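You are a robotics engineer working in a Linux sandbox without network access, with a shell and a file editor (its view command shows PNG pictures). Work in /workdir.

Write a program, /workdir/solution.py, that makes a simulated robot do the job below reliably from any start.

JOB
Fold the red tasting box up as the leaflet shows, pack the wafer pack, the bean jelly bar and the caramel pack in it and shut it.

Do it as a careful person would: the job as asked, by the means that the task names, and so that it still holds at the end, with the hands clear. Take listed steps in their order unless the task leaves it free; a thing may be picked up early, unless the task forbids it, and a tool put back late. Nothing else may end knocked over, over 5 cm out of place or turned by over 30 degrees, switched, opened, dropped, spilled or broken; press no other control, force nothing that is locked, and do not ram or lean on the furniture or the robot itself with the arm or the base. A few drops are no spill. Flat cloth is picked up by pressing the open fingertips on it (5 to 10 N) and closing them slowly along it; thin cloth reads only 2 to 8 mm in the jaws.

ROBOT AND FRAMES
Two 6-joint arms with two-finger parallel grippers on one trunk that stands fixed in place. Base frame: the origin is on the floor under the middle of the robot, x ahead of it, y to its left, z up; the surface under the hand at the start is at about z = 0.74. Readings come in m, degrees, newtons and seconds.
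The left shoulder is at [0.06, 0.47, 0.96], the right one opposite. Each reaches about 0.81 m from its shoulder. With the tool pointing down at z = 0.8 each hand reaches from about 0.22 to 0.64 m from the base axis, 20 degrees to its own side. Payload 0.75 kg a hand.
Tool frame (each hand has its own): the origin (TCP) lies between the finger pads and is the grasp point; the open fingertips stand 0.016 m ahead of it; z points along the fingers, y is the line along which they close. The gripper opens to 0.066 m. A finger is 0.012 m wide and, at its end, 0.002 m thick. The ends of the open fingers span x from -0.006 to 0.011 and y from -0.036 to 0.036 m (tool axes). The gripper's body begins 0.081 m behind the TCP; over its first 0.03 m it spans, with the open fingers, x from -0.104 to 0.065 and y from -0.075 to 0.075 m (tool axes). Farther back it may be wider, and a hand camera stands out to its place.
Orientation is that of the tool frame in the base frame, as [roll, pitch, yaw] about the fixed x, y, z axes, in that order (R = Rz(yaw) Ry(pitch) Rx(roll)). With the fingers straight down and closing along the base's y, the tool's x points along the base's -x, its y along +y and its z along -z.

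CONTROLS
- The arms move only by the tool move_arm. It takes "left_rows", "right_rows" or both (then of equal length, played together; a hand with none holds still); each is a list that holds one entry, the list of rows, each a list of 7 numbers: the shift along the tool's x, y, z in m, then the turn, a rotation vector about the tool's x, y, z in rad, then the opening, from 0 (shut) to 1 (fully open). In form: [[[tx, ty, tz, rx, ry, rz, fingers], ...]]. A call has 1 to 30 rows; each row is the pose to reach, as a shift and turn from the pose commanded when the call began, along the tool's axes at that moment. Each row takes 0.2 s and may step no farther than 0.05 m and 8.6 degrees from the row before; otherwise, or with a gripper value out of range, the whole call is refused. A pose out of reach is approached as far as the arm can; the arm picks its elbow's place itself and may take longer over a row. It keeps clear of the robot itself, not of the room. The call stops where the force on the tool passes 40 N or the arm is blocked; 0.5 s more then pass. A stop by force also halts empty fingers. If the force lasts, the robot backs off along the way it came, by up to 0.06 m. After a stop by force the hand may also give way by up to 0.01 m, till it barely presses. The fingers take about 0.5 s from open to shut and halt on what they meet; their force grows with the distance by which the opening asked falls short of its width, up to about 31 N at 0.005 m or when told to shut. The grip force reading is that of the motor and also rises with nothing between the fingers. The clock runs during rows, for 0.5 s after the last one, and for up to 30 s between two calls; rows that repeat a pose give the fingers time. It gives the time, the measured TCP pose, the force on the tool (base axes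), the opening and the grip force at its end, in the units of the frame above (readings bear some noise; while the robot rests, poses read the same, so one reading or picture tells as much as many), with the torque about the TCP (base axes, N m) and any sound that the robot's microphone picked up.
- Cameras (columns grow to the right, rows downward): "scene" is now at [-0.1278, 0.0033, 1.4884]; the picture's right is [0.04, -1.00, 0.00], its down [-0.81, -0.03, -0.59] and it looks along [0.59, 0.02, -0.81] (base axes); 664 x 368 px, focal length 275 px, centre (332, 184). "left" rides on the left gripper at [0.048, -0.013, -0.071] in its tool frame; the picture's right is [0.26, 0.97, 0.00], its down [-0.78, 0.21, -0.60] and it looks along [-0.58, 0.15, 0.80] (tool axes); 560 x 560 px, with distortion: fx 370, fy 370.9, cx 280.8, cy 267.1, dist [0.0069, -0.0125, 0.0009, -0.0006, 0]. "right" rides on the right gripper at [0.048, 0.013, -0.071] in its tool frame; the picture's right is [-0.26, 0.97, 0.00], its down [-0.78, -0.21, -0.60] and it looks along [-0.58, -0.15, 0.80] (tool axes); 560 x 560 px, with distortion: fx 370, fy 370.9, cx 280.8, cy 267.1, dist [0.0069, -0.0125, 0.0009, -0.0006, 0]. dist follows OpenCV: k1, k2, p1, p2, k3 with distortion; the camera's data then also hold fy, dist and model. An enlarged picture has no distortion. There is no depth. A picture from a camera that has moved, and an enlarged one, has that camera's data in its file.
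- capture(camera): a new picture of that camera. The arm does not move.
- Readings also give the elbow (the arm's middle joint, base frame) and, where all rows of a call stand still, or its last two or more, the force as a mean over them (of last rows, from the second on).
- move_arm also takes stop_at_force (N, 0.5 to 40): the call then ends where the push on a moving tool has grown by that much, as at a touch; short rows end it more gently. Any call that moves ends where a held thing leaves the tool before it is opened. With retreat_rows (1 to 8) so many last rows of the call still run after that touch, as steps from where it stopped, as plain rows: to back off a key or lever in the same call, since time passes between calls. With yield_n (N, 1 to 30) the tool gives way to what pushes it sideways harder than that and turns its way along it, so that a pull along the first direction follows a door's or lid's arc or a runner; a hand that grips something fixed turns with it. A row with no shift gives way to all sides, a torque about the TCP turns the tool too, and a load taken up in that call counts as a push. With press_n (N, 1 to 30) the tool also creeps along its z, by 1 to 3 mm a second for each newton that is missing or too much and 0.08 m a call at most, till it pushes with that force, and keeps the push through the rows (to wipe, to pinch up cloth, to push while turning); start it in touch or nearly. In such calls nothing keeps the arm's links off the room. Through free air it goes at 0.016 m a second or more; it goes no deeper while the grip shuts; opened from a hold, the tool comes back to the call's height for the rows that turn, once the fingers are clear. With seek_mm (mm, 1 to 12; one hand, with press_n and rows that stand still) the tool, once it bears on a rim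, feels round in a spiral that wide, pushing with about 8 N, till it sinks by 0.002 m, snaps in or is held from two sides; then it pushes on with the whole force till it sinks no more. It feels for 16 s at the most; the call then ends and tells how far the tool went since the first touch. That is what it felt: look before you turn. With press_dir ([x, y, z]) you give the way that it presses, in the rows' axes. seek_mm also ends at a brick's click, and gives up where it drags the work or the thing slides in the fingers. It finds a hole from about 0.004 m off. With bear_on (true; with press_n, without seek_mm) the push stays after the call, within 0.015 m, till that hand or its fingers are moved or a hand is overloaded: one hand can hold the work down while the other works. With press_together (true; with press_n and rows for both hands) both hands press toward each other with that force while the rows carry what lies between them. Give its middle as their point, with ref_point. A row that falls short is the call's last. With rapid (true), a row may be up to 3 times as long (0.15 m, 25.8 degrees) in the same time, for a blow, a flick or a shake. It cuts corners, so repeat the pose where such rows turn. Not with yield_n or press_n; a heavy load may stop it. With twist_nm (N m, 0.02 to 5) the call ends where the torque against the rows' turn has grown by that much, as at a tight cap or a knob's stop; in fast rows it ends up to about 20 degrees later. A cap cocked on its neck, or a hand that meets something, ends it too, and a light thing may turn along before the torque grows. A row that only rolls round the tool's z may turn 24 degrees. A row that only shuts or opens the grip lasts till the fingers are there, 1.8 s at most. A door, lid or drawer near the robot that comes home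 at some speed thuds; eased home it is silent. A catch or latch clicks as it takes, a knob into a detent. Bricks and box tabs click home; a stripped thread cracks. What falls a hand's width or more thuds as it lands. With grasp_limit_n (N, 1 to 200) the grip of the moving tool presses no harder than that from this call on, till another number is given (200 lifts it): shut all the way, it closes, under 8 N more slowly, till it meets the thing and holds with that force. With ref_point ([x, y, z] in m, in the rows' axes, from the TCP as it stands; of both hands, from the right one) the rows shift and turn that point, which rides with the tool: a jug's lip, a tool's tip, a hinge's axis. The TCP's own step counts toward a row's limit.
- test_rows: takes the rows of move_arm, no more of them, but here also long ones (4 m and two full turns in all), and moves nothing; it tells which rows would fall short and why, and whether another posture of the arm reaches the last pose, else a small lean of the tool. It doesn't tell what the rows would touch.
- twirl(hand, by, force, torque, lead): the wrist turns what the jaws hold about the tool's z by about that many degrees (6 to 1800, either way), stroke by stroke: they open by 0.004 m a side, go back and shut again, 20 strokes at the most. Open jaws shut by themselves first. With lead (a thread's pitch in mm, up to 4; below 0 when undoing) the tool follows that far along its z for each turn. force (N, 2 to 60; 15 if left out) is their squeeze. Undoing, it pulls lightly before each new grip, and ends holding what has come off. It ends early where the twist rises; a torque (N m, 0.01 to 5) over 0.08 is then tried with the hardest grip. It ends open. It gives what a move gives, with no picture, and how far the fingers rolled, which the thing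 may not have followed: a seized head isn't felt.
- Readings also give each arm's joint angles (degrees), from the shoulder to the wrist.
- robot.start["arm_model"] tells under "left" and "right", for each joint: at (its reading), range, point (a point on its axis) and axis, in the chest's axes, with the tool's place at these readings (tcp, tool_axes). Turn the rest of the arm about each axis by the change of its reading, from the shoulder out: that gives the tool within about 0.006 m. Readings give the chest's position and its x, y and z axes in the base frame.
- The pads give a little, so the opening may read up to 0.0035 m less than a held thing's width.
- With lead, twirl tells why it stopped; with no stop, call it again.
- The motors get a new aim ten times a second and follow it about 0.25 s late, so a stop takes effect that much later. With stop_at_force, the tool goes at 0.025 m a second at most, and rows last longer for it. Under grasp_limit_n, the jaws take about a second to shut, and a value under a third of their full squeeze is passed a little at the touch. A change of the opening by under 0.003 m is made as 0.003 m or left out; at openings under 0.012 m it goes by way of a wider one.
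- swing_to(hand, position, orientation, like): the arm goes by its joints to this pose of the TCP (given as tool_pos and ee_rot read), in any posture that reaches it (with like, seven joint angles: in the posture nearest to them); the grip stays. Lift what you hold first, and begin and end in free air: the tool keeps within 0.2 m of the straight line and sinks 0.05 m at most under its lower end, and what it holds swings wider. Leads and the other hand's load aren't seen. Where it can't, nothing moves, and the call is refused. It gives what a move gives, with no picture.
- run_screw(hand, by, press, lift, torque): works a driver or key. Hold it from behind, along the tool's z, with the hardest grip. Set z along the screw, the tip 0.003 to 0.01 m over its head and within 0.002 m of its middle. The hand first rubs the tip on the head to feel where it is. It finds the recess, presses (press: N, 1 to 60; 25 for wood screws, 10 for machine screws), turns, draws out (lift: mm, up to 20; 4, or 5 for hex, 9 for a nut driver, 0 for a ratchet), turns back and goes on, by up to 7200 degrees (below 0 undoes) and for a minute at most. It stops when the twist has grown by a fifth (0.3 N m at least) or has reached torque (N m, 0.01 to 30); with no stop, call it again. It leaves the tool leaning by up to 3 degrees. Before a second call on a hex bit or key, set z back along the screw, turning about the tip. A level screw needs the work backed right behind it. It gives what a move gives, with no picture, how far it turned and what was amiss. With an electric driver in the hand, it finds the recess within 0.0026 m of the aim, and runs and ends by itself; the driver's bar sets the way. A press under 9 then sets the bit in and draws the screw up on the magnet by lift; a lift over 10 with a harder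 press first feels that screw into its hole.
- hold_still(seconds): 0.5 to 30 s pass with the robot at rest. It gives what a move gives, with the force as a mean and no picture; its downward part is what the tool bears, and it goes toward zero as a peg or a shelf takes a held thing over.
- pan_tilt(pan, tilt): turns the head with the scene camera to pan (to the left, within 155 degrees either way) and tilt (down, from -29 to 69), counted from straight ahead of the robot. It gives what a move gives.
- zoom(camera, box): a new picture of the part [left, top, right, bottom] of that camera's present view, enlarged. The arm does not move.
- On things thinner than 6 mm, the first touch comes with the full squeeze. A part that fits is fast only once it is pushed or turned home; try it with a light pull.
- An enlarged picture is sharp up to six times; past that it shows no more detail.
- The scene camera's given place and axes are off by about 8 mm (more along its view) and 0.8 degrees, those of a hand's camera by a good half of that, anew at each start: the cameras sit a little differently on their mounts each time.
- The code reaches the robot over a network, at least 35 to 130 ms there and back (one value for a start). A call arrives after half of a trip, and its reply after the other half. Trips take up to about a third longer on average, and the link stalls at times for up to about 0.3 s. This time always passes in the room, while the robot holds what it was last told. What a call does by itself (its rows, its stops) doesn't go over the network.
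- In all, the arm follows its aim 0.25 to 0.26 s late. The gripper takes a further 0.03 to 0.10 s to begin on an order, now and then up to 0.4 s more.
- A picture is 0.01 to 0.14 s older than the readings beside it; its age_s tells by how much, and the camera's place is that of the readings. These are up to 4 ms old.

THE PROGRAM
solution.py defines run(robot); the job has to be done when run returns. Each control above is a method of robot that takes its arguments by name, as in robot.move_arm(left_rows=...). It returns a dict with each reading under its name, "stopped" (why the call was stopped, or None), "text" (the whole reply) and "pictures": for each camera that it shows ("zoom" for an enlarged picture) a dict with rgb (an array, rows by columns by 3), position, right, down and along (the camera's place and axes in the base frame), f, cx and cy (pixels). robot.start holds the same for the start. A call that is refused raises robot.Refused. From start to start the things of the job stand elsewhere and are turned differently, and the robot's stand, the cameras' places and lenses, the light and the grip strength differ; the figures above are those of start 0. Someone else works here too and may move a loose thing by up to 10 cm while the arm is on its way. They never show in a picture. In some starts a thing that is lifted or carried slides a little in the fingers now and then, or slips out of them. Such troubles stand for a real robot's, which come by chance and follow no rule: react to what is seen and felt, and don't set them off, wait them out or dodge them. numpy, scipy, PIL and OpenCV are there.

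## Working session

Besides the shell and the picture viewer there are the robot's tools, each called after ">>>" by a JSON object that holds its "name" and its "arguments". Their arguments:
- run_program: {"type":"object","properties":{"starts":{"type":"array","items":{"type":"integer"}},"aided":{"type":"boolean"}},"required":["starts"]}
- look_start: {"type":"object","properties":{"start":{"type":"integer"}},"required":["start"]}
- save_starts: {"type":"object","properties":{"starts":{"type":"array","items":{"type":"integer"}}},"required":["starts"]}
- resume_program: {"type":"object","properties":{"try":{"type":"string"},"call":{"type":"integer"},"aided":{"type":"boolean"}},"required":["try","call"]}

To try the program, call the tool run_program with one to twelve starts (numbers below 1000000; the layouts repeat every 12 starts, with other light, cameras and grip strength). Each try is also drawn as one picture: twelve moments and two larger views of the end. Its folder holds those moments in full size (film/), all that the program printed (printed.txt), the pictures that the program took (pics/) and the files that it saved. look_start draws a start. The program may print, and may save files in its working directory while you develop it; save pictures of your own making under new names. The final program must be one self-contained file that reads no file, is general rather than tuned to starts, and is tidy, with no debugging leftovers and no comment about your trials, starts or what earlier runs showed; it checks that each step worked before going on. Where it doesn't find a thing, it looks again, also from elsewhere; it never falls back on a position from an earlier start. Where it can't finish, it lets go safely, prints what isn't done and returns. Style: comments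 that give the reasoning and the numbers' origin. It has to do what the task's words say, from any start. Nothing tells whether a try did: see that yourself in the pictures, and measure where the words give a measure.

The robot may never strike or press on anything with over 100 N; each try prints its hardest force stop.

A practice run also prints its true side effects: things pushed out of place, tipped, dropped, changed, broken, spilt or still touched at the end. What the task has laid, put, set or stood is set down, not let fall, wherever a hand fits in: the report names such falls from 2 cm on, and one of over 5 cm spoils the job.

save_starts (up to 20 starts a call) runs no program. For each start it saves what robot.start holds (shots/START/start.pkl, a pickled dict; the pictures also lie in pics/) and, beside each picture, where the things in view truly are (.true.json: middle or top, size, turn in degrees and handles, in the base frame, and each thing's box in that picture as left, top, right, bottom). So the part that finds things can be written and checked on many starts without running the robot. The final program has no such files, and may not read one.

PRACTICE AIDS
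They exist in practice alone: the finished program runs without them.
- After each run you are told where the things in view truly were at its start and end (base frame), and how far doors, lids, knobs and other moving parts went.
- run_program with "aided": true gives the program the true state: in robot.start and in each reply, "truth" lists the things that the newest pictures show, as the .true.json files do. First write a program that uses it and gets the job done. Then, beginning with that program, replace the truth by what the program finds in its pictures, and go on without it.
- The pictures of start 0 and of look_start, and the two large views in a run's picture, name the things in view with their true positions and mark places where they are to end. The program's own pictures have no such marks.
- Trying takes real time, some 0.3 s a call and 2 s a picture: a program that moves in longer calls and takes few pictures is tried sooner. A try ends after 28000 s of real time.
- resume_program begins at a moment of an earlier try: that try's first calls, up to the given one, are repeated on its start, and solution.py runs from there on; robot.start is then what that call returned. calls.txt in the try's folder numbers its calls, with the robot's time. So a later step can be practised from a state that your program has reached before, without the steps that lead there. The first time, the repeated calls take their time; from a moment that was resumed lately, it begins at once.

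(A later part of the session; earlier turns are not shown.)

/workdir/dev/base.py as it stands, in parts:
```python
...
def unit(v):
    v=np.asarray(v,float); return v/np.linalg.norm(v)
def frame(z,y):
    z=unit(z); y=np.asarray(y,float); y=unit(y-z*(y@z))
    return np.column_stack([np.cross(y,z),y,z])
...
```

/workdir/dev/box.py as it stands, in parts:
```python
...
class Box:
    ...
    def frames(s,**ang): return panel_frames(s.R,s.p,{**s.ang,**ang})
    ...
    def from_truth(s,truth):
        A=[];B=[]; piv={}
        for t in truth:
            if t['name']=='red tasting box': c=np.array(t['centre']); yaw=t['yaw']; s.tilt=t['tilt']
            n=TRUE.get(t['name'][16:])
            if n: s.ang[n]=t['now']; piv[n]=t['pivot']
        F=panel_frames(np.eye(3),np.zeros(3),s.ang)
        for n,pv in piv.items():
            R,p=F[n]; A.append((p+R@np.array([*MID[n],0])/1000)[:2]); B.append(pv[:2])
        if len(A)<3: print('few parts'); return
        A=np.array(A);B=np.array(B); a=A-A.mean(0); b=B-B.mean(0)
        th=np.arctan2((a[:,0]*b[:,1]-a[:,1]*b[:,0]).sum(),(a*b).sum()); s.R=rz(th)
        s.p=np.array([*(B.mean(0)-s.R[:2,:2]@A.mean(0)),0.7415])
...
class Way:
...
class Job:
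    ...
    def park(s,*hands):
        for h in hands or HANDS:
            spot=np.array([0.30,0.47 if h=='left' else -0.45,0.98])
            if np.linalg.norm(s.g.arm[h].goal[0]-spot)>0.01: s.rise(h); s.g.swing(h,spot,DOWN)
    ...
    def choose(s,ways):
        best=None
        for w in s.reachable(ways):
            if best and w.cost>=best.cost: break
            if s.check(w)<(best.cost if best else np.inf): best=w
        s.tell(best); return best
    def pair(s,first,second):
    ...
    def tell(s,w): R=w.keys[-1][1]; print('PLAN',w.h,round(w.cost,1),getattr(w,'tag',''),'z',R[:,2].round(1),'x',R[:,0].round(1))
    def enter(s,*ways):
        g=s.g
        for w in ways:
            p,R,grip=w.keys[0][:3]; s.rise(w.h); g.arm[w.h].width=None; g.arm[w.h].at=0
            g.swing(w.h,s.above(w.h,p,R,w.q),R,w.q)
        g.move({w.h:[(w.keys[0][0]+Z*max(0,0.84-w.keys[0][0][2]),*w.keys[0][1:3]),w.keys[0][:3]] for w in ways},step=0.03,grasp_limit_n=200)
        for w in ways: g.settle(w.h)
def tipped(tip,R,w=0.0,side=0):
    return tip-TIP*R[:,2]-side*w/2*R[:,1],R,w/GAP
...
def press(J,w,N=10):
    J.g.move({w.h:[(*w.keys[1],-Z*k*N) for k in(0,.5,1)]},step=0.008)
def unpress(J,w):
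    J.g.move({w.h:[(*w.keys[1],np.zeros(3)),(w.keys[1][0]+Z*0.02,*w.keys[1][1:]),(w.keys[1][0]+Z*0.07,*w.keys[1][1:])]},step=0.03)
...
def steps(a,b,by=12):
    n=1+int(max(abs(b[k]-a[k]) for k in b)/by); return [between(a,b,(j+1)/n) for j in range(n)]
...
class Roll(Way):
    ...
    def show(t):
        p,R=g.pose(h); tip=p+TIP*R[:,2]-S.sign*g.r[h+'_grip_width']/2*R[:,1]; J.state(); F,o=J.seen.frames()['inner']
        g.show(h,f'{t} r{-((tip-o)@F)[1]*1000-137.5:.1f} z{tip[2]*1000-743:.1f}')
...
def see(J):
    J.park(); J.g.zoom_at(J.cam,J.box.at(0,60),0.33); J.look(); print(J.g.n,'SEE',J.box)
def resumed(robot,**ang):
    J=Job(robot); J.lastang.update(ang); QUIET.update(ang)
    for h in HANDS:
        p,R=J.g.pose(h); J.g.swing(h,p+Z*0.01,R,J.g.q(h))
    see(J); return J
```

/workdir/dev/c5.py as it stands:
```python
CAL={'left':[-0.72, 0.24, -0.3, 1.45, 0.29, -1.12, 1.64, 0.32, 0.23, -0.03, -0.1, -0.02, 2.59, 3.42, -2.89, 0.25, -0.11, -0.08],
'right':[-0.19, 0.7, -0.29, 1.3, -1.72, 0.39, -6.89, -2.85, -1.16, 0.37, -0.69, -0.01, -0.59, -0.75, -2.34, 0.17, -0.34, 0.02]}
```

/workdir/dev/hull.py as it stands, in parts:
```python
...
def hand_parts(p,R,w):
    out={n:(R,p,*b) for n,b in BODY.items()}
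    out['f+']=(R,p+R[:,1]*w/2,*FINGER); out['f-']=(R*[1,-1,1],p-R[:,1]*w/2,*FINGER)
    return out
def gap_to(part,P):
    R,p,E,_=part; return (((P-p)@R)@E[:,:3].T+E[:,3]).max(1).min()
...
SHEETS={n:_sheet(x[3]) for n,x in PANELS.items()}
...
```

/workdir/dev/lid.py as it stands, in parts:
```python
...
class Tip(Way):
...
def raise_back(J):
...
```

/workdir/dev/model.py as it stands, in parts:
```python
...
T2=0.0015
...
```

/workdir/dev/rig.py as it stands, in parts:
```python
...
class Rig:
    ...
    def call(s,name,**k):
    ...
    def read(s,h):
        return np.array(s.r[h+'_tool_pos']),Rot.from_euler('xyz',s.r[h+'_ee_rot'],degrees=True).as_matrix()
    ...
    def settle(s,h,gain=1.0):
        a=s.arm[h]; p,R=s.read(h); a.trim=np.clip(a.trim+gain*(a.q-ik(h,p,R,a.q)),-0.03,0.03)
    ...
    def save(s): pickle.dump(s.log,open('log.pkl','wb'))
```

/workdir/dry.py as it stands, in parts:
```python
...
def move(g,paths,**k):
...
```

>>> {"name": "resume_program", "arguments": {"try": "046_start5", "call": 350, "aided": true}}

```text
start 5: the program ran to its end; ended at 768 s after 64 calls; force stops 0; side effects: none; picture: runs/047_start5/film.png
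truly, at the start (base frame, m): red tasting box middle [0.399, 0.015, 0.741], turned -6.0 degrees; wafer pack middle [0.604, -0.246, 0.75], turned 32.0 degrees; red tasting box inside top [0.399, 0.017, 0.743], turned -6.0 degrees; bean jelly bar middle [0.367, -0.227, 0.75], turned -24.0 degrees; caramel pack middle [0.348, 0.454, 0.749], turned -6.0 degrees; red tasting box inner wall middle [0.383, -0.146, 0.741], turned to 0.0 degrees (shut 90.0, open 0.0); red tasting box wall top middle [0.385, -0.118, 0.741], turned to -0.0 degrees (shut 90.0, open 0.0); red tasting box front wall middle [0.388, -0.091, 0.741], turned to -0.0 degrees (shut 90.0, open 0.0); red tasting box left front ear middle [0.273, -0.08, 0.741], turned to -0.0 degrees (shut 90.0, open 0.0); red tasting box right front ear middle [0.504, -0.104, 0.741], turned to -0.0 degrees (shut 90.0, open 0.0); red tasting box left back ear middle [0.295, 0.132, 0.741], turned to 0.0 degrees (shut 90.0, open 0.0); red tasting box back wall middle [0.41, 0.121, 0.741], turned to -0.0 degrees (shut 90.0, open 0.0); red tasting box left lid wing middle [0.316, 0.235, 0.741], turned to 0.0 degrees (shut 90.0, open 0.0); red tasting box lid middle [0.421, 0.221, 0.741], turned to 0.0 degrees (shut 90.0, open 0.0); red tasting box left side middle [0.284, 0.027, 0.741], turned to 0.0 degrees (shut 90.0, open 0.0); red tasting box right side middle [0.515, 0.003, 0.741], turned to 0.0 degrees (shut 90.0, open 0.0)
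truly, at the end (base frame, m): red tasting box middle [0.369, 0.009, 0.741], turned 0.0 degrees; wafer pack middle [0.604, -0.246, 0.75], turned 32.0 degrees; red tasting box inside top [0.369, 0.011, 0.743], turned 0.0 degrees; bean jelly bar middle [0.367, -0.227, 0.75], turned -24.0 degrees; caramel pack middle [0.348, 0.454, 0.749], turned -6.0 degrees; short divider middle [0.307, -0.47, 0.762], turned -90.0 degrees; short divider middle [0.343, -0.47, 0.762], turned -90.0 degrees; short divider middle [0.379, -0.47, 0.762], turned -90.0 degrees; short divider stand middle [0.343, -0.47, 0.748], turned -90.0 degrees; red tasting box lid flap middle [0.367, 0.228, 0.885], turned to 103.2 degrees (shut 90.0, open 0.0); clear cover middle [0.52, -0.47, 0.775], turned -90.0 degrees; red tasting box left lid wing middle [0.28, 0.176, 0.84], turned to 89.1 degrees (shut 90.0, open 0.0); red tasting box lid middle [0.368, 0.186, 0.823], turned to -0.8 degrees (shut 90.0, open 0.0); red tasting box right lid wing middle [0.454, 0.177, 0.84], turned to 92.3 degrees (shut 90.0, open 0.0); long divider middle [0.317, -0.76, 0.762], turned -90.0 degrees; long divider middle [0.353, -0.76, 0.762], turned -90.0 degrees
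truly, parts that move: red tasting box inner wall turns from 90 (shut) to 0 (open) degrees: 0 at the start, 0 to 99 on the way, 97.7 at the end; red tasting box wall top turns from 90 (shut) to 0 (open) degrees: -0 at the start, -0 to 81.9 on the way, 81.4 at the end; red tasting box front wall turns from 90 (shut) to 0 (open) degrees: -0 at the start, -0 to 89.5 on the way, 89.5 at the end; red tasting box left front ear turns from 90 (shut) to 0 (open) degrees: -0 at the start, -0 to -0 on the way, -0 at the end; red tasting box right front ear turns from 90 (shut) to 0 (open) degrees: -0 at the start, -0 to -0 on the way, -0 at the end; red tasting box left back ear turns from 90 (shut) to 0 (open) degrees: 0 at the start, 0 to 89.5 on the way, 86.6 at the end; red tasting box back wall turns from 90 (shut) to 0 (open) degrees: -0 at the start, -2.2 to 89.3 on the way, 41.2 at the end; red tasting box left lid wing turns from 90 (shut) to 0 (open) degrees: 0 at the start, -0.2 to 157 on the way, 89.1 at the end
5 -2 0 368,7,-0.7 far_w=70 near_w=72 flap=69
12 [100] r-13.6 ov1.3 f 1.3 e 3 -2 -2 367,7,-0.7 far_w=70 near_w=104 flap=69
13 [130] r-12.6 ov1.5 f 1.3 e 2 -2 -2 367,7,-0.8 far_w=70 near_w=132 flap=69
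14 [155] r-12.2 ov2.0 f 1.0 e 1 -2 -1 367,7,-0.8 far_w=70 near_w=154 flap=69
15 dwell l e 1.6 -1.7 -1.6 r 0 0 0 F -6 3 5 w 14.9 1.7 368,7,-0.8 far_w=70 near_w=157 flap=69
16 off r16.1 ov17.1 f 0.1 e 2 -2 1 368,7,-0.8 far_w=70 near_w=94 flap=69
PLAN gap 22 4
PLAN left 2.5 (225, 0) z [-0.1  0.  -1. ] x [-0. -1.  0.]
PLAN right 1.9 (0, 40, 10, 180) z [ 0.   0.2 -1. ] x [-0.  -1.  -0.2]
24 touch r-16.9 ov5.2 f 0.4 e -5 0 -3 368,7,-0.7 far_w=77 near_w=94 flap=69
25 [100] r-17.7 ov3.5 f 1.5 e -3 0 -2 368,7,-0.6 far_w=112 near_w=94 flap=69
26 [130] r-13.5 ov3.8 f 1.9 e 0 1 0 367,7,-0.3 far_w=130 near_w=94 flap=69
27 [155] r-13.8 ov3.4 f 1.0 e 1 1 1 367,7,-0.3 far_w=153 near_w=94 flap=69
28 dwell l e -0.3 0.8 -0.4 r 0 0 0 F 4 0 3 w 14.9 1.2 367,7,-0.3 far_w=155 near_w=94 flap=69
29 off r15.1 ov18.7 f 0.0 e 0 -1 -1 367,7,-0.3 far_w=92 near_w=94 flap=69
PLAN gap 40 3
PLAN left 0.7 (0, 0) z [-0.  -0.1 -1. ] x [-1.  0.  0.]
PLAN right 1.9 (0, 40, 10, 180) z [ 0.   0.2 -1. ] x [-0.  -1.  -0.2]
37 touch r-13.6 ov3.6 f 0.9 e -1 -5 1 369,9,-0.2 far_w=92 near_w=94 flap=78
38 [100] r-14.0 ov2.3 f 1.3 e -1 -3 0 369,9,-0.2 far_w=92 near_w=94 flap=110
39 [130] r-12.7 ov2.5 f 1.5 e 0 0 -2 369,9,-0.1 far_w=92 near_w=94 flap=136
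40 [170] r-12.3 ov2.9 f 0.8 e 0 2 -1 369,9,-0.1 far_w=92 near_w=94 flap=172
41 dwell l e -0.0 1.7 -1.1 r 0 0 0 F -6 6 11 w 14.4 1.8 369,9,-0.2 far_w=92 near_w=94 flap=172
42 off r15.4 ov18.8 f 0.1 e 0 -1 1 369,9,-0.2 far_w=92 near_w=94 flap=103
48 SEE 369,10,-0.2 far_w=92 near_w=94 flap=103
PLAN gap 11 43
PLAN left 20.0 ((-120, 210), (np.float64(0.6427876096865394), np.float64(-0.766044443118978)), 1) z [ 0.   0.6 -0.8] x [0.  0.8 0.6]
PLAN right 2.8 (35, -40, 0, 180) z [ 0.  0. -1.] x [-0. -1.  0.]
54 shut l e 1.6 -0.7 -1.2 r 0 0 0 F -4 2 6 w 1.8 33.5 369,10,-0.2 far_w=92 near_w=89 flap=103
55 {'near_w': 90, 'back': 45} l e -1.6 1.8 -1.8 r 0 0 0 F -6 10 -1 w 1.8 32.9 369,10,0.4 near_b=85 back=40 lid=5 far_w=92 near_w=90 flap=103
56 {'near_w': 90, 'back': 90} l e -1.3 1.0 0.2 r 0 0 0 F -8 18 -1 w 1.8 32.8 370,10,0.3 far_b=90 near_b=90 back=89 far_w=92 near_w=89 flap=103
59 off l e -0.6 -2.7 0.8 r 0 0 0 F -1 -1 -6 w 34.8 0.0 369,10,0.5 far_b=87 near_b=87 back=41 far_w=92 near_w=89 flap=103
64 SEE 369,9,0.4 far_b=87 near_b=87 back=41 far_w=92 near_w=89 flap=103
```

```bash
cd /workdir
tail -2 runs/047_start5/calls.txt
cat >> dev/lid.py <<'EOF'
class Shut(Way):
    def __init__(s,J,sign,lean,states):
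        s.box=b=J.box; a=np.radians(lean); s.R=frame(-Z*np.cos(a)-b.R[:,1]*np.sin(a),sign*b.R[:,0]); s.tag=(sign,lean)
        first=s.at(states[0],12)
        Way.__init__(s,'left',[(first[0]+Z*0.03,*first[1:]),first]+[s.at(x) for x in states],lean/10)
    def at(s,ang,out=0,w=0.05):
        F,p=s.box.frames(**ang)['lid']; e,m=F[:,1],F[:,2]; slope=ang['back']+ang['lid']; C=p+F@[0,0.2836,-T2]; V=s.box.R[:,1]
        down,away=(s.R[:,2],V) if slope<70 else (-e,-m)
        tip=C+down*0.017+away*0.015; P=SHEETS['lid']@F.T+p
        for i in range(6): tip=tip-away*(gap_to(hand_parts(*tipped(tip,s.R,w)[:2],w)['f+'],P)-T2)
        return tipped(tip+away*out/1000,s.R,w)
def shut(J):
    g=J.g; b=J.box; h='left'; st=[dict(back=x,lid=y) for x,y in((b.ang['back'],b.ang['lid']),(70,2),(88,8),(88,28),(88,45),(87,62),(85,76),(85,82),(86,87),(88,90),(90,90))]
    S=J.choose([Shut(J,sg,lean,st) for sg in(1,-1) for lean in(25,)])
    T=J.choose([Tip(J,sg) for sg in(1,-1)]); J.enter(T,S)
    g.move({'right':[T.keys[1]]}); g.move({'right':[T.at(0)]},grasp_limit_n=200); g.arm['right'].width=0.13
    g.move({h:[S.keys[1]]})
    for a,c in zip(st,st[1:]):
        g.move({h:[S.at(x) for x in steps(a,c,5)]}); g.show(h,list(c.values()))
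        if c['lid']==28:
            g.arm['right'].width=None; g.move({'right':[T.at(0,0.03),T.at(0,0.03,0.045),(T.at(0,0.03,0.06)[0]-b.R[:,1]*0.08,*T.at(0,0.03)[1:])]}); g.show(h,'free')
    for N in(4,8,12): g.move({h:[(*S.at(st[-1]),-N*Z)]*2}); g.show(h,N)
    g.call('hold_still',seconds=15); g.show(h,'dwell')
    p,R,w=S.at(st[-1])
    for dz in(0,5,15,40,100): g.move({h:[(p+Z*dz/1000,R,w,0*Z)]}); g.show(h,dz)
EOF
cat > dev/e8.py <<'EOF'
def run(robot):
    J=resumed(robot,near=89,far=89,near_b=87,near_f=90,far_b=87,far_f=90,front=90,rim=81,inner=98,near_w=89,far_w=92,flap=103); g=J.g
    try:
        shut(J); see(J)
    finally: g.save()
EOF
./mk box.py lid.py c5.py e8.py && python3 dry.py 5 047 64
```

```text
413 767.4 s swing_to
414 767.5 s zoom
PLAN left 6.2 (1, 25) z [ 0.  -0.4 -0.9] x [-0.   0.9 -0.4]
PLAN right 2.7 (1,) z [-0.   0.7 -0.7] x [-1. -0. -0.]
tight {(22, 'hands'): -1, (23, 'hands'): -6, (24, 'hands'): -6, (25, 'hands'): -6, (26, 'hands'): -6, (28, 'hands'): -6, (29, 'hands'): -4, (30, 'hands'): 3, (31, 'hands'): 7, (32, 'hands'): 7}
left min [-55. -23.  53. -60.  28.   1.] max [  1.  51. 131.  -1.  76. 126.]
right min [  6. -21.  81.  -2.  57.   5.] max [ 50.  40. 125.  -1.  78.  49.]
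dry ok
```

```bash
cd /workdir && sed -i "s/g.show(h,'free')/J.park('right'); g.show(h,'free')/" dev/lid.py && ./mk box.py lid.py c5.py e8.py && python3 dry.py 5 047 64
```

```text
PLAN left 6.2 (1, 25) z [ 0.  -0.4 -0.9] x [-0.   0.9 -0.4]
PLAN right 2.7 (1,) z [-0.   0.7 -0.7] x [-1. -0. -0.]
tight {}
left min [-55. -23.  53. -60.  28.   1.] max [  1.  51. 131.  -1.  76. 126.]
right min [  6. -21.  81.  -2.  57.   5.] max [ 50.  40. 125.  -1.  78.  49.]
dry ok
```

>>> {"name": "resume_program", "arguments": {"try": "047_start5", "call": 414, "aided": true}}

```text
start 5: the program ran to its end; ended at 825 s after 36 calls; force stops 1, the hardest at 46 N; side effects: none; picture: runs/048_start5/film.png
truly, at the start (base frame, m): red tasting box middle [0.399, 0.015, 0.741], turned -6.0 degrees; wafer pack middle [0.604, -0.246, 0.75], turned 32.0 degrees; red tasting box inside top [0.399, 0.017, 0.743], turned -6.0 degrees; bean jelly bar middle [0.367, -0.227, 0.75], turned -24.0 degrees; caramel pack middle [0.348, 0.454, 0.749], turned -6.0 degrees; red tasting box inner wall middle [0.383, -0.146, 0.741], turned to 0.0 degrees (shut 90.0, open 0.0); red tasting box wall top middle [0.385, -0.118, 0.741], turned to -0.0 degrees (shut 90.0, open 0.0); red tasting box front wall middle [0.388, -0.091, 0.741], turned to -0.0 degrees (shut 90.0, open 0.0); red tasting box left front ear middle [0.273, -0.08, 0.741], turned to -0.0 degrees (shut 90.0, open 0.0); red tasting box right front ear middle [0.504, -0.104, 0.741], turned to -0.0 degrees (shut 90.0, open 0.0); red tasting box left back ear middle [0.295, 0.132, 0.741], turned to 0.0 degrees (shut 90.0, open 0.0); red tasting box back wall middle [0.41, 0.121, 0.741], turned to -0.0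 degrees (shut 90.0, open 0.0); red tasting box left lid wing middle [0.316, 0.235, 0.741], turned to 0.0 degrees (shut 90.0, open 0.0); red tasting box lid middle [0.421, 0.221, 0.741], turned to 0.0 degrees (shut 90.0, open 0.0); red tasting box left side middle [0.284, 0.027, 0.741], turned to 0.0 degrees (shut 90.0, open 0.0); red tasting box right side middle [0.515, 0.003, 0.741], turned to 0.0 degrees (shut 90.0, open 0.0)
truly, at the end (base frame, m): red tasting box middle [0.381, -0.197, 0.741], turned 1.0 degrees; wafer pack middle [0.604, -0.246, 0.75], turned 32.0 degrees; red tasting box inside top [0.381, -0.195, 0.743], turned 1.0 degrees; bean jelly bar middle [0.364, -0.297, 0.75], turned 1.0 degrees; caramel pack middle [0.348, 0.454, 0.749], turned -6.0 degrees; short divider middle [0.307, -0.47, 0.762], turned -90.0 degrees; short divider middle [0.343, -0.47, 0.762], turned -90.0 degrees; short divider middle [0.379, -0.47, 0.762], turned -90.0 degrees; short divider stand middle [0.343, -0.47, 0.748], turned -90.0 degrees; red tasting box wall top middle [0.383, -0.275, 0.791], turned to 81.6 degrees (shut 90.0, open 0.0); red tasting box front wall middle [0.383, -0.279, 0.766], turned to 89.5 degrees (shut 90.0, open 0.0); red tasting box inner wall middle [0.383, -0.272, 0.767], turned to 97.4 degrees (shut 90.0, open 0.0); clear cover middle [0.52, -0.47, 0.775], turned -90.0 degrees; red tasting box left side middle [0.289, -0.198, 0.766], turned to 88.8 degrees (shut 90.0, open 0.0); red tasting box right side middle [0.473, -0.195, 0.766], turned to 88.8 degrees (shut 90.0, open 0.0); long divider middle [0.317, -0.76, 0.762], turned -90.0 degrees
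truly, parts that move: red tasting box inner wall turns from 90 (shut) to 0 (open) degrees: 0 at the start, 0 to 97.7 on the way, 97.4 at the end; red tasting box wall top turns from 90 (shut) to 0 (open) degrees: -0 at the start, -0 to 81.6 on the way, 81.6 at the end; red tasting box front wall turns from 90 (shut) to 0 (open) degrees: -0 at the start, -0 to 89.5 on the way, 89.5 at the end; red tasting box left front ear turns from 90 (shut) to 0 (open) degrees: -0 at the start, -0 to -0 on the way, -0 at the end; red tasting box right front ear turns from 90 (shut) to 0 (open) degrees: -0 at the start, -0 to -0 on the way, -0 at the end; red tasting box left back ear turns from 90 (shut) to 0 (open) degrees: 0 at the start, 0 to 88.1 on the way, 86.7 at the end; red tasting box back wall turns from 90 (shut) to 0 (open) degrees: -0 at the start, -0 to 90.5 on the way, 56.1 at the end; red tasting box left lid wing turns from 90 (shut) to 0 (open) degrees: 0 at the start, 0 to 157 on the way, 89.1 at the end
6 SEE 369,-21,0.4 
PLAN left 6.2 (1, 25) z [ 0.  -0.4 -0.9] x [-0.   0.9 -0.4]
PLAN right 2.7 (1,) z [-0.   0.7 -0.7] x [-1. -0. -0.]
STOPPED 12 stopped in row 2 (left hand): the force on the tool passed its limit at 46 N (the readings are from after the stop); the commanded pose is now the measured one
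13 [70, 2] l e 5.0 0.1 5.4 r -1 0 0 F -7 7 -2 w 49.8 0.0 372,-0,-0.2 back=73 lid=4
14 [88, 8] l e 5.9 0.9 5.6 r -2 0 0 F -7 10 -2 w 49.8 0.0 371,-1,0.3 far_b=90 back=90 lid=8
15 [88, 28] l e 8.1 0.9 7.1 r -2 0 0 F -8 11 0 w 49.8 0.1 372,-5,0.5 far_b=90 back=90 lid=23
18 free l e 7.3 -0.4 6.5 r -1 0 0 F -5 8 0 w 49.8 0.0 384,-131,0.0 back=65 lid=12
19 [88, 45] l e 7.0 -1.5 6.6 r -1 0 0 F -7 10 1 w 49.8 0.0 384,-143,-0.2 back=70 lid=14
20 [87, 62] l e 8.4 -0.2 6.8 r -2 0 0 F -8 12 0 w 49.8 0.2 382,-159,1.1 back=72 lid=14
21 [85, 76] l e 8.3 -0.9 8.7 r -2 0 0 F -7 12 1 w 49.8 0.0 382,-169,1.0 back=72 lid=14
22 [85, 82] l e 9.2 -2.9 8.7 r -2 0 0 F -3 4 2 w 49.8 0.1 382,-176,1.1 back=71 lid=13
23 [86, 87] l e 9.2 -1.3 7.1 r -2 0 0 F -8 12 2 w 49.8 0.0 382,-178,1.2 back=70 lid=13
24 [88, 90] l e 8.9 -1.0 6.5 r -2 0 0 F -8 13 3 w 49.8 0.2 382,-179,1.2 back=70 lid=13
25 [90, 90] l e 9.6 -1.2 7.4 r -2 0 0 F -9 13 4 w 49.8 0.0 382,-180,1.2 back=71 lid=13
26 4 l e 9.7 1.4 3.2 r -2 1 0 F 2 -1 5 w 49.8 0.1 382,-180,1.2 back=66 lid=20
27 8 l e 9.1 4.5 1.8 r -1 1 0 F -2 3 9 w 49.8 0.0 382,-180,1.2 back=62 lid=25
28 12 l e 9.9 7.8 -0.9 r -2 2 1 F 1 1 14 w 49.7 0.0 382,-181,1.1 back=56 lid=31
29 dwell l e 8.2 12.6 -13.5 r -1 4 0 F 0 2 7 w 49.8 0.1 381,-188,0.5 back=34 lid=54
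30 0 l e 7.9 -1.9 1.5 r -1 0 0 F 1 0 -6 w 49.8 0.1 381,-193,1.1 back=53 lid=32
31 5 l e 8.8 -4.2 6.4 r -2 -1 0 F 6 -7 -5 w 49.8 0.0 381,-196,1.2 back=54 lid=31
32 15 l e 7.1 -2.4 3.5 r -1 0 0 F 3 -4 -5 w 49.8 0.0 381,-197,1.1 back=54 lid=30
33 40 l e 6.3 -1.5 3.6 r -1 0 0 F 1 0 -6 w 49.8 0.2 381,-197,1.0 back=54 lid=30
34 100 l e 6.8 -2.0 4.1 r -1 0 0 F 0 -1 -5 w 49.8 0.1 382,-197,0.9 back=56 lid=30
36 SEE 382,-197,1.0 back=56 lid=30
```

```bash
cd /workdir && sed -i "s/flap=103)/flap=103,back=41)/" dev/e8.py && sed -i "s/^        if len(A)<3: print('few parts'); return/        if len(A)<3: s.p=np.zeros(3); return/" dev/box.py && ./mk box.py lid.py c5.py e8.py && python3 dry.py 5 047 64
```

```text
PLAN left 5.1 (1, 25) z [ 0.  -0.4 -0.9] x [-0.   0.9 -0.4]
PLAN right 2.7 (1,) z [-0.   0.7 -0.7] x [-1. -0.  0.]
tight {}
left min [-53. -23.  65. -36.  43.   1.] max [  1.  46. 127.  -1.  76.  94.]
right min [  6. -21.  73.  -2.  60.   5.] max [ 52.  44. 125.  -1.  78.  51.]
dry ok
```

>>> {"name": "resume_program", "arguments": {"try": "047_start5", "call": 414, "aided": true}}

```text
start 5: the program ran to its end; ended at 824 s after 36 calls; force stops 0; side effects: none; picture: runs/049_start5/film.png
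truly, at the start (base frame, m): red tasting box middle [0.399, 0.015, 0.741], turned -6.0 degrees; wafer pack middle [0.604, -0.246, 0.75], turned 32.0 degrees; red tasting box inside top [0.399, 0.017, 0.743], turned -6.0 degrees; bean jelly bar middle [0.367, -0.227, 0.75], turned -24.0 degrees; caramel pack middle [0.348, 0.454, 0.749], turned -6.0 degrees; red tasting box inner wall middle [0.383, -0.146, 0.741], turned to 0.0 degrees (shut 90.0, open 0.0); red tasting box wall top middle [0.385, -0.118, 0.741], turned to -0.0 degrees (shut 90.0, open 0.0); red tasting box front wall middle [0.388, -0.091, 0.741], turned to -0.0 degrees (shut 90.0, open 0.0); red tasting box left front ear middle [0.273, -0.08, 0.741], turned to -0.0 degrees (shut 90.0, open 0.0); red tasting box right front ear middle [0.504, -0.104, 0.741], turned to -0.0 degrees (shut 90.0, open 0.0); red tasting box left back ear middle [0.295, 0.132, 0.741], turned to 0.0 degrees (shut 90.0, open 0.0); red tasting box back wall middle [0.41, 0.121, 0.741], turned to -0.0 degrees (shut 90.0, open 0.0); red tasting box left lid wing middle [0.316, 0.235, 0.741], turned to 0.0 degrees (shut 90.0, open 0.0); red tasting box lid middle [0.421, 0.221, 0.741], turned to 0.0 degrees (shut 90.0, open 0.0); red tasting box left side middle [0.284, 0.027, 0.741], turned to 0.0 degrees (shut 90.0, open 0.0); red tasting box right side middle [0.515, 0.003, 0.741], turned to 0.0 degrees (shut 90.0, open 0.0)
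truly, at the end (base frame, m): red tasting box middle [0.363, -0.164, 0.741], turned 0.0 degrees; wafer pack middle [0.604, -0.246, 0.75], turned 32.0 degrees; red tasting box inside top [0.363, -0.163, 0.743], turned 0.0 degrees; bean jelly bar middle [0.363, -0.265, 0.75], turned 0.0 degrees; caramel pack middle [0.348, 0.454, 0.749], turned -6.0 degrees; short divider middle [0.307, -0.47, 0.762], turned -90.0 degrees; short divider middle [0.343, -0.47, 0.762], turned -90.0 degrees; short divider middle [0.379, -0.47, 0.762], turned -90.0 degrees; short divider stand middle [0.343, -0.47, 0.748], turned -90.0 degrees; red tasting box wall top middle [0.363, -0.243, 0.791], turned to 81.2 degrees (shut 90.0, open 0.0); clear cover middle [0.52, -0.47, 0.775], turned -90.0 degrees; red tasting box front wall middle [0.363, -0.246, 0.766], turned to 89.5 degrees (shut 90.0, open 0.0); red tasting box inner wall middle [0.363, -0.239, 0.767], turned to 97.8 degrees (shut 90.0, open 0.0); red tasting box left side middle [0.271, -0.164, 0.766], turned to 88.8 degrees (shut 90.0, open 0.0); long divider middle [0.317, -0.76, 0.762], turned -90.0 degrees; long divider middle [0.353, -0.76, 0.762], turned -90.0 degrees
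truly, parts that move: red tasting box inner wall turns from 90 (shut) to 0 (open) degrees: 0 at the start, 0 to 98.6 on the way, 97.8 at the end; red tasting box wall top turns from 90 (shut) to 0 (open) degrees: -0 at the start, -0 to 81.9 on the way, 81.2 at the end; red tasting box front wall turns from 90 (shut) to 0 (open) degrees: -0 at the start, -0 to 89.9 on the way, 89.5 at the end; red tasting box left front ear turns from 90 (shut) to 0 (open) degrees: -0 at the start, -0 to -0 on the way, -0 at the end; red tasting box right front ear turns from 90 (shut) to 0 (open) degrees: -0 at the start, -0 to -0 on the way, -0 at the end; red tasting box left back ear turns from 90 (shut) to 0 (open) degrees: 0 at the start, 0 to 90 on the way, 86.5 at the end; red tasting box back wall turns from 90 (shut) to 0 (open) degrees: -0 at the start, -0 to 90.5 on the way, 52.2 at the end; red tasting box left lid wing turns from 90 (shut) to 0 (open) degrees: 0 at the start, 0 to 89.1 on the way, 89.1 at the end
6 SEE 369,9,0.4 
PLAN left 5.1 (1, 25) z [ 0.  -0.4 -0.9] x [-0.   0.9 -0.4]
PLAN right 2.7 (1,) z [-0.   0.7 -0.7] x [-1. -0.  0.]
13 [70, 2] l e 2.9 -1.3 6.9 r -1 -1 0 F -8 9 9 w 50.0 1.0 369,9,0.2 back=65 lid=7
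14 [88, 8] l e 0.9 0.9 -0.5 r 0 0 0 F -7 8 -1 w 49.8 0.0 369,9,0.3 near_b=89 back=88 lid=6
15 [88, 28] l e 2.3 1.1 0.3 r 0 0 0 F -7 10 -1 w 49.8 0.8 369,9,0.2 near_b=90 back=90 lid=23
18 free l e 2.5 -0.9 0.4 r 0 0 0 F -5 6 0 w 49.8 0.0 367,-116,-1.1 back=62 lid=10
19 [88, 45] l e 0.8 -1.0 0.0 r 0 0 0 F -7 11 0 w 49.8 0.1 368,-118,-1.0 back=70 lid=12
20 [87, 62] l e 1.6 -0.2 1.2 r 0 0 0 F -6 11 0 w 49.8 0.1 366,-129,-1.0 back=74 lid=12
21 [85, 76] l e 0.9 -0.4 2.0 r 0 0 0 F -6 10 2 w 49.8 0.2 365,-138,-0.6 back=73 lid=12
22 [85, 82] l e 1.7 -0.8 1.3 r 0 0 0 F -7 11 1 w 49.8 0.0 365,-141,-0.4 back=73 lid=12
23 [86, 87] l e 1.9 -0.2 0.8 r 0 0 0 F -7 10 3 w 49.8 0.1 365,-145,0.2 back=72 lid=11
24 [88, 90] l e 1.4 -0.3 0.5 r 0 0 0 F -8 10 3 w 49.8 0.0 365,-148,0.3 back=72 lid=12
25 [90, 90] l e 2.5 -1.8 5.2 r -1 0 0 F -8 11 6 w 49.8 0.0 365,-149,0.3 back=72 lid=12
26 4 l e 3.4 -0.8 4.3 r -1 0 1 F 0 2 10 w 49.8 0.0 365,-149,0.2 back=70 lid=15
27 8 l e 3.8 2.6 2.7 r -1 1 1 F 0 1 14 w 49.8 0.0 365,-149,0.2 back=66 lid=20
28 12 l e 1.5 11.5 -13.9 r 0 3 1 F 2 1 8 w 49.8 0.0 364,-159,-0.5 back=34 lid=54 flap=105
29 dwell l e -0.8 15.1 -21.5 r 1 4 1 F 0 2 4 w 49.8 0.1 362,-156,-0.4 back=29 lid=65 flap=105
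30 0 l e 0.2 -0.2 -3.2 r 0 0 0 F 1 0 -6 w 49.8 0.0 363,-164,-0.0 back=48 lid=39
31 5 l e 0.8 -1.7 -1.6 r 0 0 0 F 3 -3 -6 w 49.8 0.1 363,-164,0.0 back=50 lid=39
32 15 l e 0.0 -1.2 -1.4 r 0 0 0 F 2 -2 -6 w 49.8 0.0 363,-164,0.0 back=50 lid=38
33 40 l e 0.1 -1.0 -1.7 r 0 0 0 F 0 0 -5 w 49.8 0.0 363,-164,-0.0 back=51 lid=37
34 100 l e 0.8 -1.8 -1.0 r 0 0 0 F 1 -1 -4 w 49.8 0.0 363,-164,0.1 back=52 lid=37
36 SEE 363,-164,-0.3 back=52 lid=37
```

```bash
cd /workdir
python3 - <<'EOF'
s=open('dev/lid.py').read()
a=s.index("    S=J.choose([Shut"); b=s.index("    for N in(4,8,12)")
s=s[:a]+'''    rims=[]; V=b.R[:,1]
    for u in(0,30,55):
        for sg in(1,-1):
            R=frame(V-Z,sg*V); tip=b.at(u,-78,52.5); rims.append(Way('right',[tipped(tip+Z*0.01,R),tipped(tip,R)],u/20,tag=(u,sg)))
    S,H,_=J.pair([Shut(J,sg,lean,st) for sg in(1,-1) for lean in(25,32)],rims); J.tell(S); J.tell(H); J.enter(H,S); press(J,H,12); g.show('right','rim')
    g.move({h:[S.keys[1]]})
    for a,c in zip(st,st[1:]):
        g.move({h:[S.at(x) for x in steps(a,c,5)]}); g.show(h,list(c.values()))
'''+s[b:]
s=s.replace("    p,R,w=S.at(st[-1])\n","    p,R,w=S.at(st[-1]); unpress(J,H); J.park('right')\n")
open('dev/lid.py','w').write(s)
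EOF
./mk box.py lid.py c5.py e8.py && python3 dry.py 5 047 64
```

```text
PLAN gap 21 9
PLAN left 6.6 (-1, 32) z [ 0.  -0.5 -0.8] x [ 0.  -0.8  0.5]
PLAN right 2.1 (0, 1) z [-0.   0.7 -0.7] x [-1. -0. -0.]
tight {}
left min [ -52.  -23.   73.  -47.   36. -129.] max [  1.  44. 130.  -1.  76.   1.]
right min [  6. -21. 106.  -2.  35. -28.] max [ 39.  33. 125.  77.  78.   5.]
dry ok
```

>>> {"name": "resume_program", "arguments": {"try": "047_start5", "call": 414, "aided": true}}

```text
start 5: the program ran to its end; ended at 822 s after 34 calls; force stops 0; side effects: none; picture: runs/050_start5/film.png
truly, at the start (base frame, m): red tasting box middle [0.399, 0.015, 0.741], turned -6.0 degrees; wafer pack middle [0.604, -0.246, 0.75], turned 32.0 degrees; red tasting box inside top [0.399, 0.017, 0.743], turned -6.0 degrees; bean jelly bar middle [0.367, -0.227, 0.75], turned -24.0 degrees; caramel pack middle [0.348, 0.454, 0.749], turned -6.0 degrees; red tasting box inner wall middle [0.383, -0.146, 0.741], turned to 0.0 degrees (shut 90.0, open 0.0); red tasting box wall top middle [0.385, -0.118, 0.741], turned to -0.0 degrees (shut 90.0, open 0.0); red tasting box front wall middle [0.388, -0.091, 0.741], turned to -0.0 degrees (shut 90.0, open 0.0); red tasting box left front ear middle [0.273, -0.08, 0.741], turned to -0.0 degrees (shut 90.0, open 0.0); red tasting box right front ear middle [0.504, -0.104, 0.741], turned to -0.0 degrees (shut 90.0, open 0.0); red tasting box left back ear middle [0.295, 0.132, 0.741], turned to 0.0 degrees (shut 90.0, open 0.0); red tasting box back wall middle [0.41, 0.121, 0.741], turned to -0.0 degrees (shut 90.0, open 0.0); red tasting box left lid wing middle [0.316, 0.235, 0.741], turned to 0.0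 degrees (shut 90.0, open 0.0); red tasting box lid middle [0.421, 0.221, 0.741], turned to 0.0 degrees (shut 90.0, open 0.0); red tasting box left side middle [0.284, 0.027, 0.741], turned to 0.0 degrees (shut 90.0, open 0.0); red tasting box right side middle [0.515, 0.003, 0.741], turned to 0.0 degrees (shut 90.0, open 0.0)
truly, at the end (base frame, m): red tasting box middle [0.37, 0.008, 0.741], turned 1.0 degrees; wafer pack middle [0.604, -0.246, 0.75], turned 32.0 degrees; red tasting box inside top [0.37, 0.01, 0.743], turned 1.0 degrees; bean jelly bar middle [0.367, -0.227, 0.75], turned -24.0 degrees; caramel pack middle [0.348, 0.454, 0.749], turned -6.0 degrees; short divider middle [0.307, -0.47, 0.762], turned -90.0 degrees; short divider middle [0.343, -0.47, 0.762], turned -90.0 degrees; short divider middle [0.379, -0.47, 0.762], turned -90.0 degrees; short divider stand middle [0.343, -0.47, 0.748], turned -90.0 degrees; clear cover middle [0.52, -0.47, 0.775], turned -90.0 degrees; red tasting box lid middle [0.368, 0.121, 0.851], turned to 51.7 degrees (shut 90.0, open 0.0); long divider middle [0.317, -0.76, 0.762], turned -90.0 degrees; long divider middle [0.353, -0.76, 0.762], turned -90.0 degrees; red tasting box lid flap middle [0.369, 0.096, 0.921], turned to 103.0 degrees (shut 90.0, open 0.0); long divider stand middle [0.335, -0.76, 0.748], turned -90.0 degrees; red tasting box left lid wing middle [0.281, 0.1, 0.853], turned to 89.1 degrees (shut 90.0, open 0.0)
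truly, parts that move: red tasting box inner wall turns from 90 (shut) to 0 (open) degrees: 0 at the start, 0 to 97.7 on the way, 97.4 at the end; red tasting box wall top turns from 90 (shut) to 0 (open) degrees: -0 at the start, -0 to 81.6 on the way, 81.6 at the end; red tasting box front wall turns from 90 (shut) to 0 (open) degrees: -0 at the start, -0 to 90.5 on the way, 89.5 at the end; red tasting box left front ear turns from 90 (shut) to 0 (open) degrees: -0 at the start, -0 to -0 on the way, -0 at the end; red tasting box right front ear turns from 90 (shut) to 0 (open) degrees: -0 at the start, -0 to -0 on the way, -0 at the end; red tasting box left back ear turns from 90 (shut) to 0 (open) degrees: 0 at the start, 0 to 89.9 on the way, 86.8 at the end; red tasting box back wall turns from 90 (shut) to 0 (open) degrees: -0 at the start, -0 to 90.5 on the way, 85.9 at the end; red tasting box left lid wing turns from 90 (shut) to 0 (open) degrees: 0 at the start, 0 to 89.1 on the way, 89.1 at the end
6 SEE 369,9,0.4 
PLAN gap 21 9
PLAN left 6.6 (-1, 32) z [ 0.  -0.5 -0.8] x [ 0.  -0.8  0.5]
PLAN right 2.1 (0, 1) z [-0.   0.7 -0.7] x [-1. -0. -0.]
10 rim r e -1.4 -2.5 -1.2 r 1 0 -2 F -2 -1 18 w 0.0 22.1 369,9,0.5 
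12 [70, 2] l e 0.4 0.5 -1.2 r 0 0 0 F -7 5 0 w 49.8 0.0 369,9,0.5 back=69 lid=3
13 [88, 8] l e 2.4 0.2 -0.5 r 0 0 0 F -7 8 0 w 49.8 0.0 369,9,0.4 far_b=90 back=90 lid=6
14 [88, 28] l e 2.5 2.7 -0.5 r 1 0 0 F -6 9 0 w 49.8 0.0 369,9,0.5 far_b=90 back=90 lid=24
15 [88, 45] l e 2.4 2.1 0.2 r 1 0 0 F -7 11 0 w 49.8 0.1 369,8,0.4 far_b=90 back=90 lid=41
16 [87, 62] l e 2.4 1.9 0.9 r 0 0 0 F -7 10 1 w 49.8 0.0 369,9,0.4 far_b=90 back=90 lid=57
17 [85, 76] l e 2.4 0.5 1.1 r 0 0 0 F -7 10 3 w 49.8 0.1 369,9,0.3 far_b=90 back=90 lid=69
18 [85, 82] l e 2.4 0.5 1.6 r 0 0 0 F -7 10 3 w 49.8 0.0 369,9,0.3 far_b=90 back=90 lid=75
19 [86, 87] l e 2.7 0.4 1.6 r 0 0 0 F -7 10 4 w 49.8 0.0 369,9,0.4 far_b=90 back=90 lid=81
20 [88, 90] l e 2.4 1.3 3.0 r 0 0 0 F -6 9 5 w 49.8 0.1 369,10,0.5 far_b=90 back=90 lid=85
21 [90, 90] l e 2.3 -1.0 2.2 r 0 0 0 F -7 10 4 w 49.8 0.0 369,10,0.4 far_b=90 back=90 lid=88
22 4 l e -0.1 2.0 -4.0 r 0 -1 1 F 3 -2 4 w 49.7 0.0 369,10,0.4 far_b=90 near_b=90 back=90 lid=91
23 8 l e -1.3 3.9 -8.5 r 0 -1 1 F 3 -2 7 w 49.6 0.1 369,10,0.4 far_b=90 near_b=90 back=90 lid=93
24 12 l e -1.4 4.0 -8.6 r 0 -2 1 F 0 -2 10 w 49.4 0.1 369,10,0.4 far_b=90 near_b=90 back=90 lid=93
25 dwell l e -1.4 4.7 -8.4 r 0 -2 1 F 1 -2 11 w 49.5 0.0 369,10,0.7 far_b=90 near_b=90 back=90 lid=93
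28 0 l e 0.1 -0.7 -2.0 r 0 0 0 F 1 -1 -5 w 49.8 0.1 369,9,0.7 far_b=90 near_b=90 back=89 lid=91
29 5 l e 0.9 -2.3 0.2 r 0 1 0 F 4 -4 -6 w 49.8 0.1 369,9,0.9 far_b=90 near_b=90 back=88 lid=89
30 15 l e 0.0 -1.4 -0.9 r 0 0 0 F 2 -3 -6 w 49.8 0.0 369,9,0.7 far_b=90 near_b=89 back=87 lid=86
31 40 l e -0.1 -1.3 -2.5 r 0 0 0 F 1 0 -5 w 49.8 0.0 369,9,0.8 far_b=89 near_b=89 back=86 lid=78
32 100 l e -1.3 -0.9 -1.4 r 0 0 0 F 0 0 -5 w 49.8 0.1 369,32,0.6 back=86 lid=56
34 SEE 369,92,1.1 back=86 lid=52
```

```bash
cd /workdir
python3 - <<'EOF'
s=open('dev/lid.py').read()
s=s[:s.index("class Shut")]+'''class Shut(Way):
    def __init__(s,J,sign,lean,states):
        s.box=b=J.box; a=np.radians(lean); s.R=frame(-Z*np.cos(a)-b.R[:,1]*np.sin(a),sign*b.R[:,0]); s.tag=(sign,lean); s.sign=sign
        first=s.at(states[0],12)
        Way.__init__(s,'left',[(first[0]+Z*0.03,*first[1:]),first]+[s.at(x) for x in states],lean/10)
    def at(s,ang,out=0,w=0.05):
        F,p=s.box.frames(**ang)['lid']; e,m=F[:,1],F[:,2]; slope=ang['back']+ang['lid']; C=p+F@[0,0.2836,-T2]; V=s.box.R[:,1]
        down,away=(s.R[:,2],V) if slope<70 else (-e,-m)
        tip=C+down*np.interp(slope,(110,150),(0.02,0.06))+away*0.015; P=SHEETS['lid']@F.T+p
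        for i in range(6): tip=tip-away*(gap_to(hand_parts(*tipped(tip,s.R,w)[:2],w)['f+'],P)-T2)
        return tipped(tip+away*out/1000,s.R,w)
def vblock(b,sign,lid,flap,out=0,a=14,r=22):
    ang=dict(back=90,lid=lid,flap=flap); A=b.at(0,283.6-a,-1.5,'lid',**ang); L=b.at(0,283.6+r,-1.5,'flap',**ang)
    y=unit(A-L); z=np.cross(y,b.R[:,0]); z=-z*np.sign(z[2]); w=np.linalg.norm(A-L)
    return tipped((A+L)/2-z*out/1000,frame(z,sign*y),w)
def shut(J):
    g=J.g; b=J.box; h='left'; st=[dict(back=x,lid=y) for x,y in((b.ang['back'],b.ang['lid']),(70,2),(90,8),(90,28),(90,45),(90,63))]
    rims=[]; V=b.R[:,1]; rest=b.ang['flap']
    for sg in(1,-1):
        R=frame(V-Z,sg*V); tip=b.at(0,-77,52.5); rims.append(Way('right',[tipped(tip+Z*0.01,R),tipped(tip,R)],sign=sg,tag=sg))
    S,H,_=J.pair([Shut(J,sg,32,st) for sg in(1,-1)],rims); J.tell(S); J.tell(H); J.enter(H,S); press(J,H,12); g.show('right','rim')
    g.move({h:[S.keys[1]]})
    for a,c in zip(st,st[1:]): g.move({h:[S.at(x) for x in steps(a,c,5)]})
    g.show(h,'half'); p,R,_=H.keys[1]; vb=lambda *a,**k: vblock(b,H.sign,*a,**k)
    g.move({'right':[(p,R,0,0*Z),(p-R[:,2]*0.03,R,0),(p-R[:,2]*0.03-V*0.02+Z*0.05,R,0.3),vb(62,rest,out=30),vb(62,rest,out=8),vb(65,rest)]},turn=5); g.show('right','vblock')
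    R=frame(-Z*np.cos(0.45)-V*np.sin(0.45),S.sign*b.R[:,0]); tip=b.at(0,82,51)
    B=Way(h,[tipped(tip+Z*0.012,R,0.05),tipped(tip,R,0.05)]); p=S.at(st[-1],15)
    g.move({h:[p,(p[0]+V*0.06,R,p[2]),B.keys[0]]}); g.settle(h); press(J,B,14); g.show(h,'rear')
    g.arm['right'].at=-H.sign
    for lid,flap,N in((66,rest+12,1.5),(68,95,3),(70,110,5),(74,110,5),(77,108,5),(79,104,4)):
        g.move({'right':[(*vb(lid,flap),N*V)]*2},turn=4); g.show('right',(lid,flap))
    g.arm['right'].at=H.sign; R=frame(V-1.7*Z,H.sign*V)
    for lid,N in((80,1),(85,3),(90,5),(91,9)):
        g.move({'right':[(*tipped(b.at(0,269,-1.5,'lid',back=90,lid=lid),R,0.012 if lid<82 else 0,H.sign),-N*Z)]*2},turn=4); g.show('right',lid)
    g.call('hold_still',seconds=15); g.show(h,'dwell'); unpress(J,B); J.park(h)
    p,R=g.arm['right'].goal
    for dz in(0,10,60): g.move({'right':[(p+Z*dz/1000,R,0,0*Z)]}); g.show('right',dz)
    for i in range(2): g.call('hold_still',seconds=30); g.call('capture',camera='scene'); g.show('right','wait')
'''
open('dev/lid.py','w').write(s)
EOF
cat > dev/e8.py <<'EOF'
def run(robot):
    J=resumed(robot,near=89,far=89,near_b=85,near_f=90,far_b=85,far_f=90,front=90,rim=81,inner=98,near_w=92,far_w=92); g=J.g
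    try:
        if DRY: J.box.ang.update(flap=69)
        raise_back(J); see(J)
        if DRY: J.box.ang.update(back=41,flap=69)
        shut(J); see(J)
    finally: g.save()
EOF
./mk box.py lid.py c5.py e8.py && python3 dry.py 5 047 30
```

```text
PLAN gap 11 44
PLAN left 21.0 ((-120, 210), (np.float64(0.6427876096865394), np.float64(-0.766044443118978)), 1) z [ 0.   0.6 -0.8] x [0.  0.8 0.6]
PLAN right 2.8 (35, -40, 0, 180) z [ 0.  0. -1.] x [-0. -1.  0.]
PLAN gap 63 8
PLAN left 6.3 (1, 32) z [-0.  -0.5 -0.8] x [ 0.   0.8 -0.5]
PLAN right 2.2 1 z [ 0.   0.7 -0.7] x [-1.  0.  0.]
tight {(35, 'hands'): -19, (36, 'hands'): 5}
left min [ -67.  -22.   39. -107.   26. -117.] max [  1.  57. 151.  15. 119. 169.]
right min [  6. -20.  43.  -2.  34. -45.] max [ 57.  57. 125.  97.  79.  44.]
dry ok
```

```bash
cd /workdir && sed -i "s/(110,150),(0.02,0.06)/(100,150),(0.02,0.085)/; s/Shut(J,sg,32,st) for sg in(1,-1)/Shut(J,sg,40,st) for sg in(-1,)/; s/a=14,r=22/a=11,r=23/" dev/lid.py && ./mk box.py lid.py c5.py e8.py && python3 dry.py 5 047 30
```

```text
PLAN gap 11 44
PLAN left 21.0 ((-120, 210), (np.float64(0.6427876096865394), np.float64(-0.766044443118978)), 1) z [ 0.   0.6 -0.8] x [0.  0.8 0.6]
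PLAN right 2.8 (35, -40, 0, 180) z [ 0.  0. -1.] x [-0. -1.  0.]
PLAN gap 78 9
PLAN left 7.2 (-1, 40) z [-0.  -0.6 -0.8] x [-0.  -0.8  0.6]
PLAN right 2.2 1 z [ 0.   0.7 -0.7] x [-1.  0.  0.]
tight {}
left min [ -67.  -22.   39. -107.   26. -117.] max [  1.  57. 151.  15. 119. 169.]
right min [  6. -20.  43.  -2.  34. -57.] max [ 57.  57. 125. 107.  79.  40.]
dry ok
```

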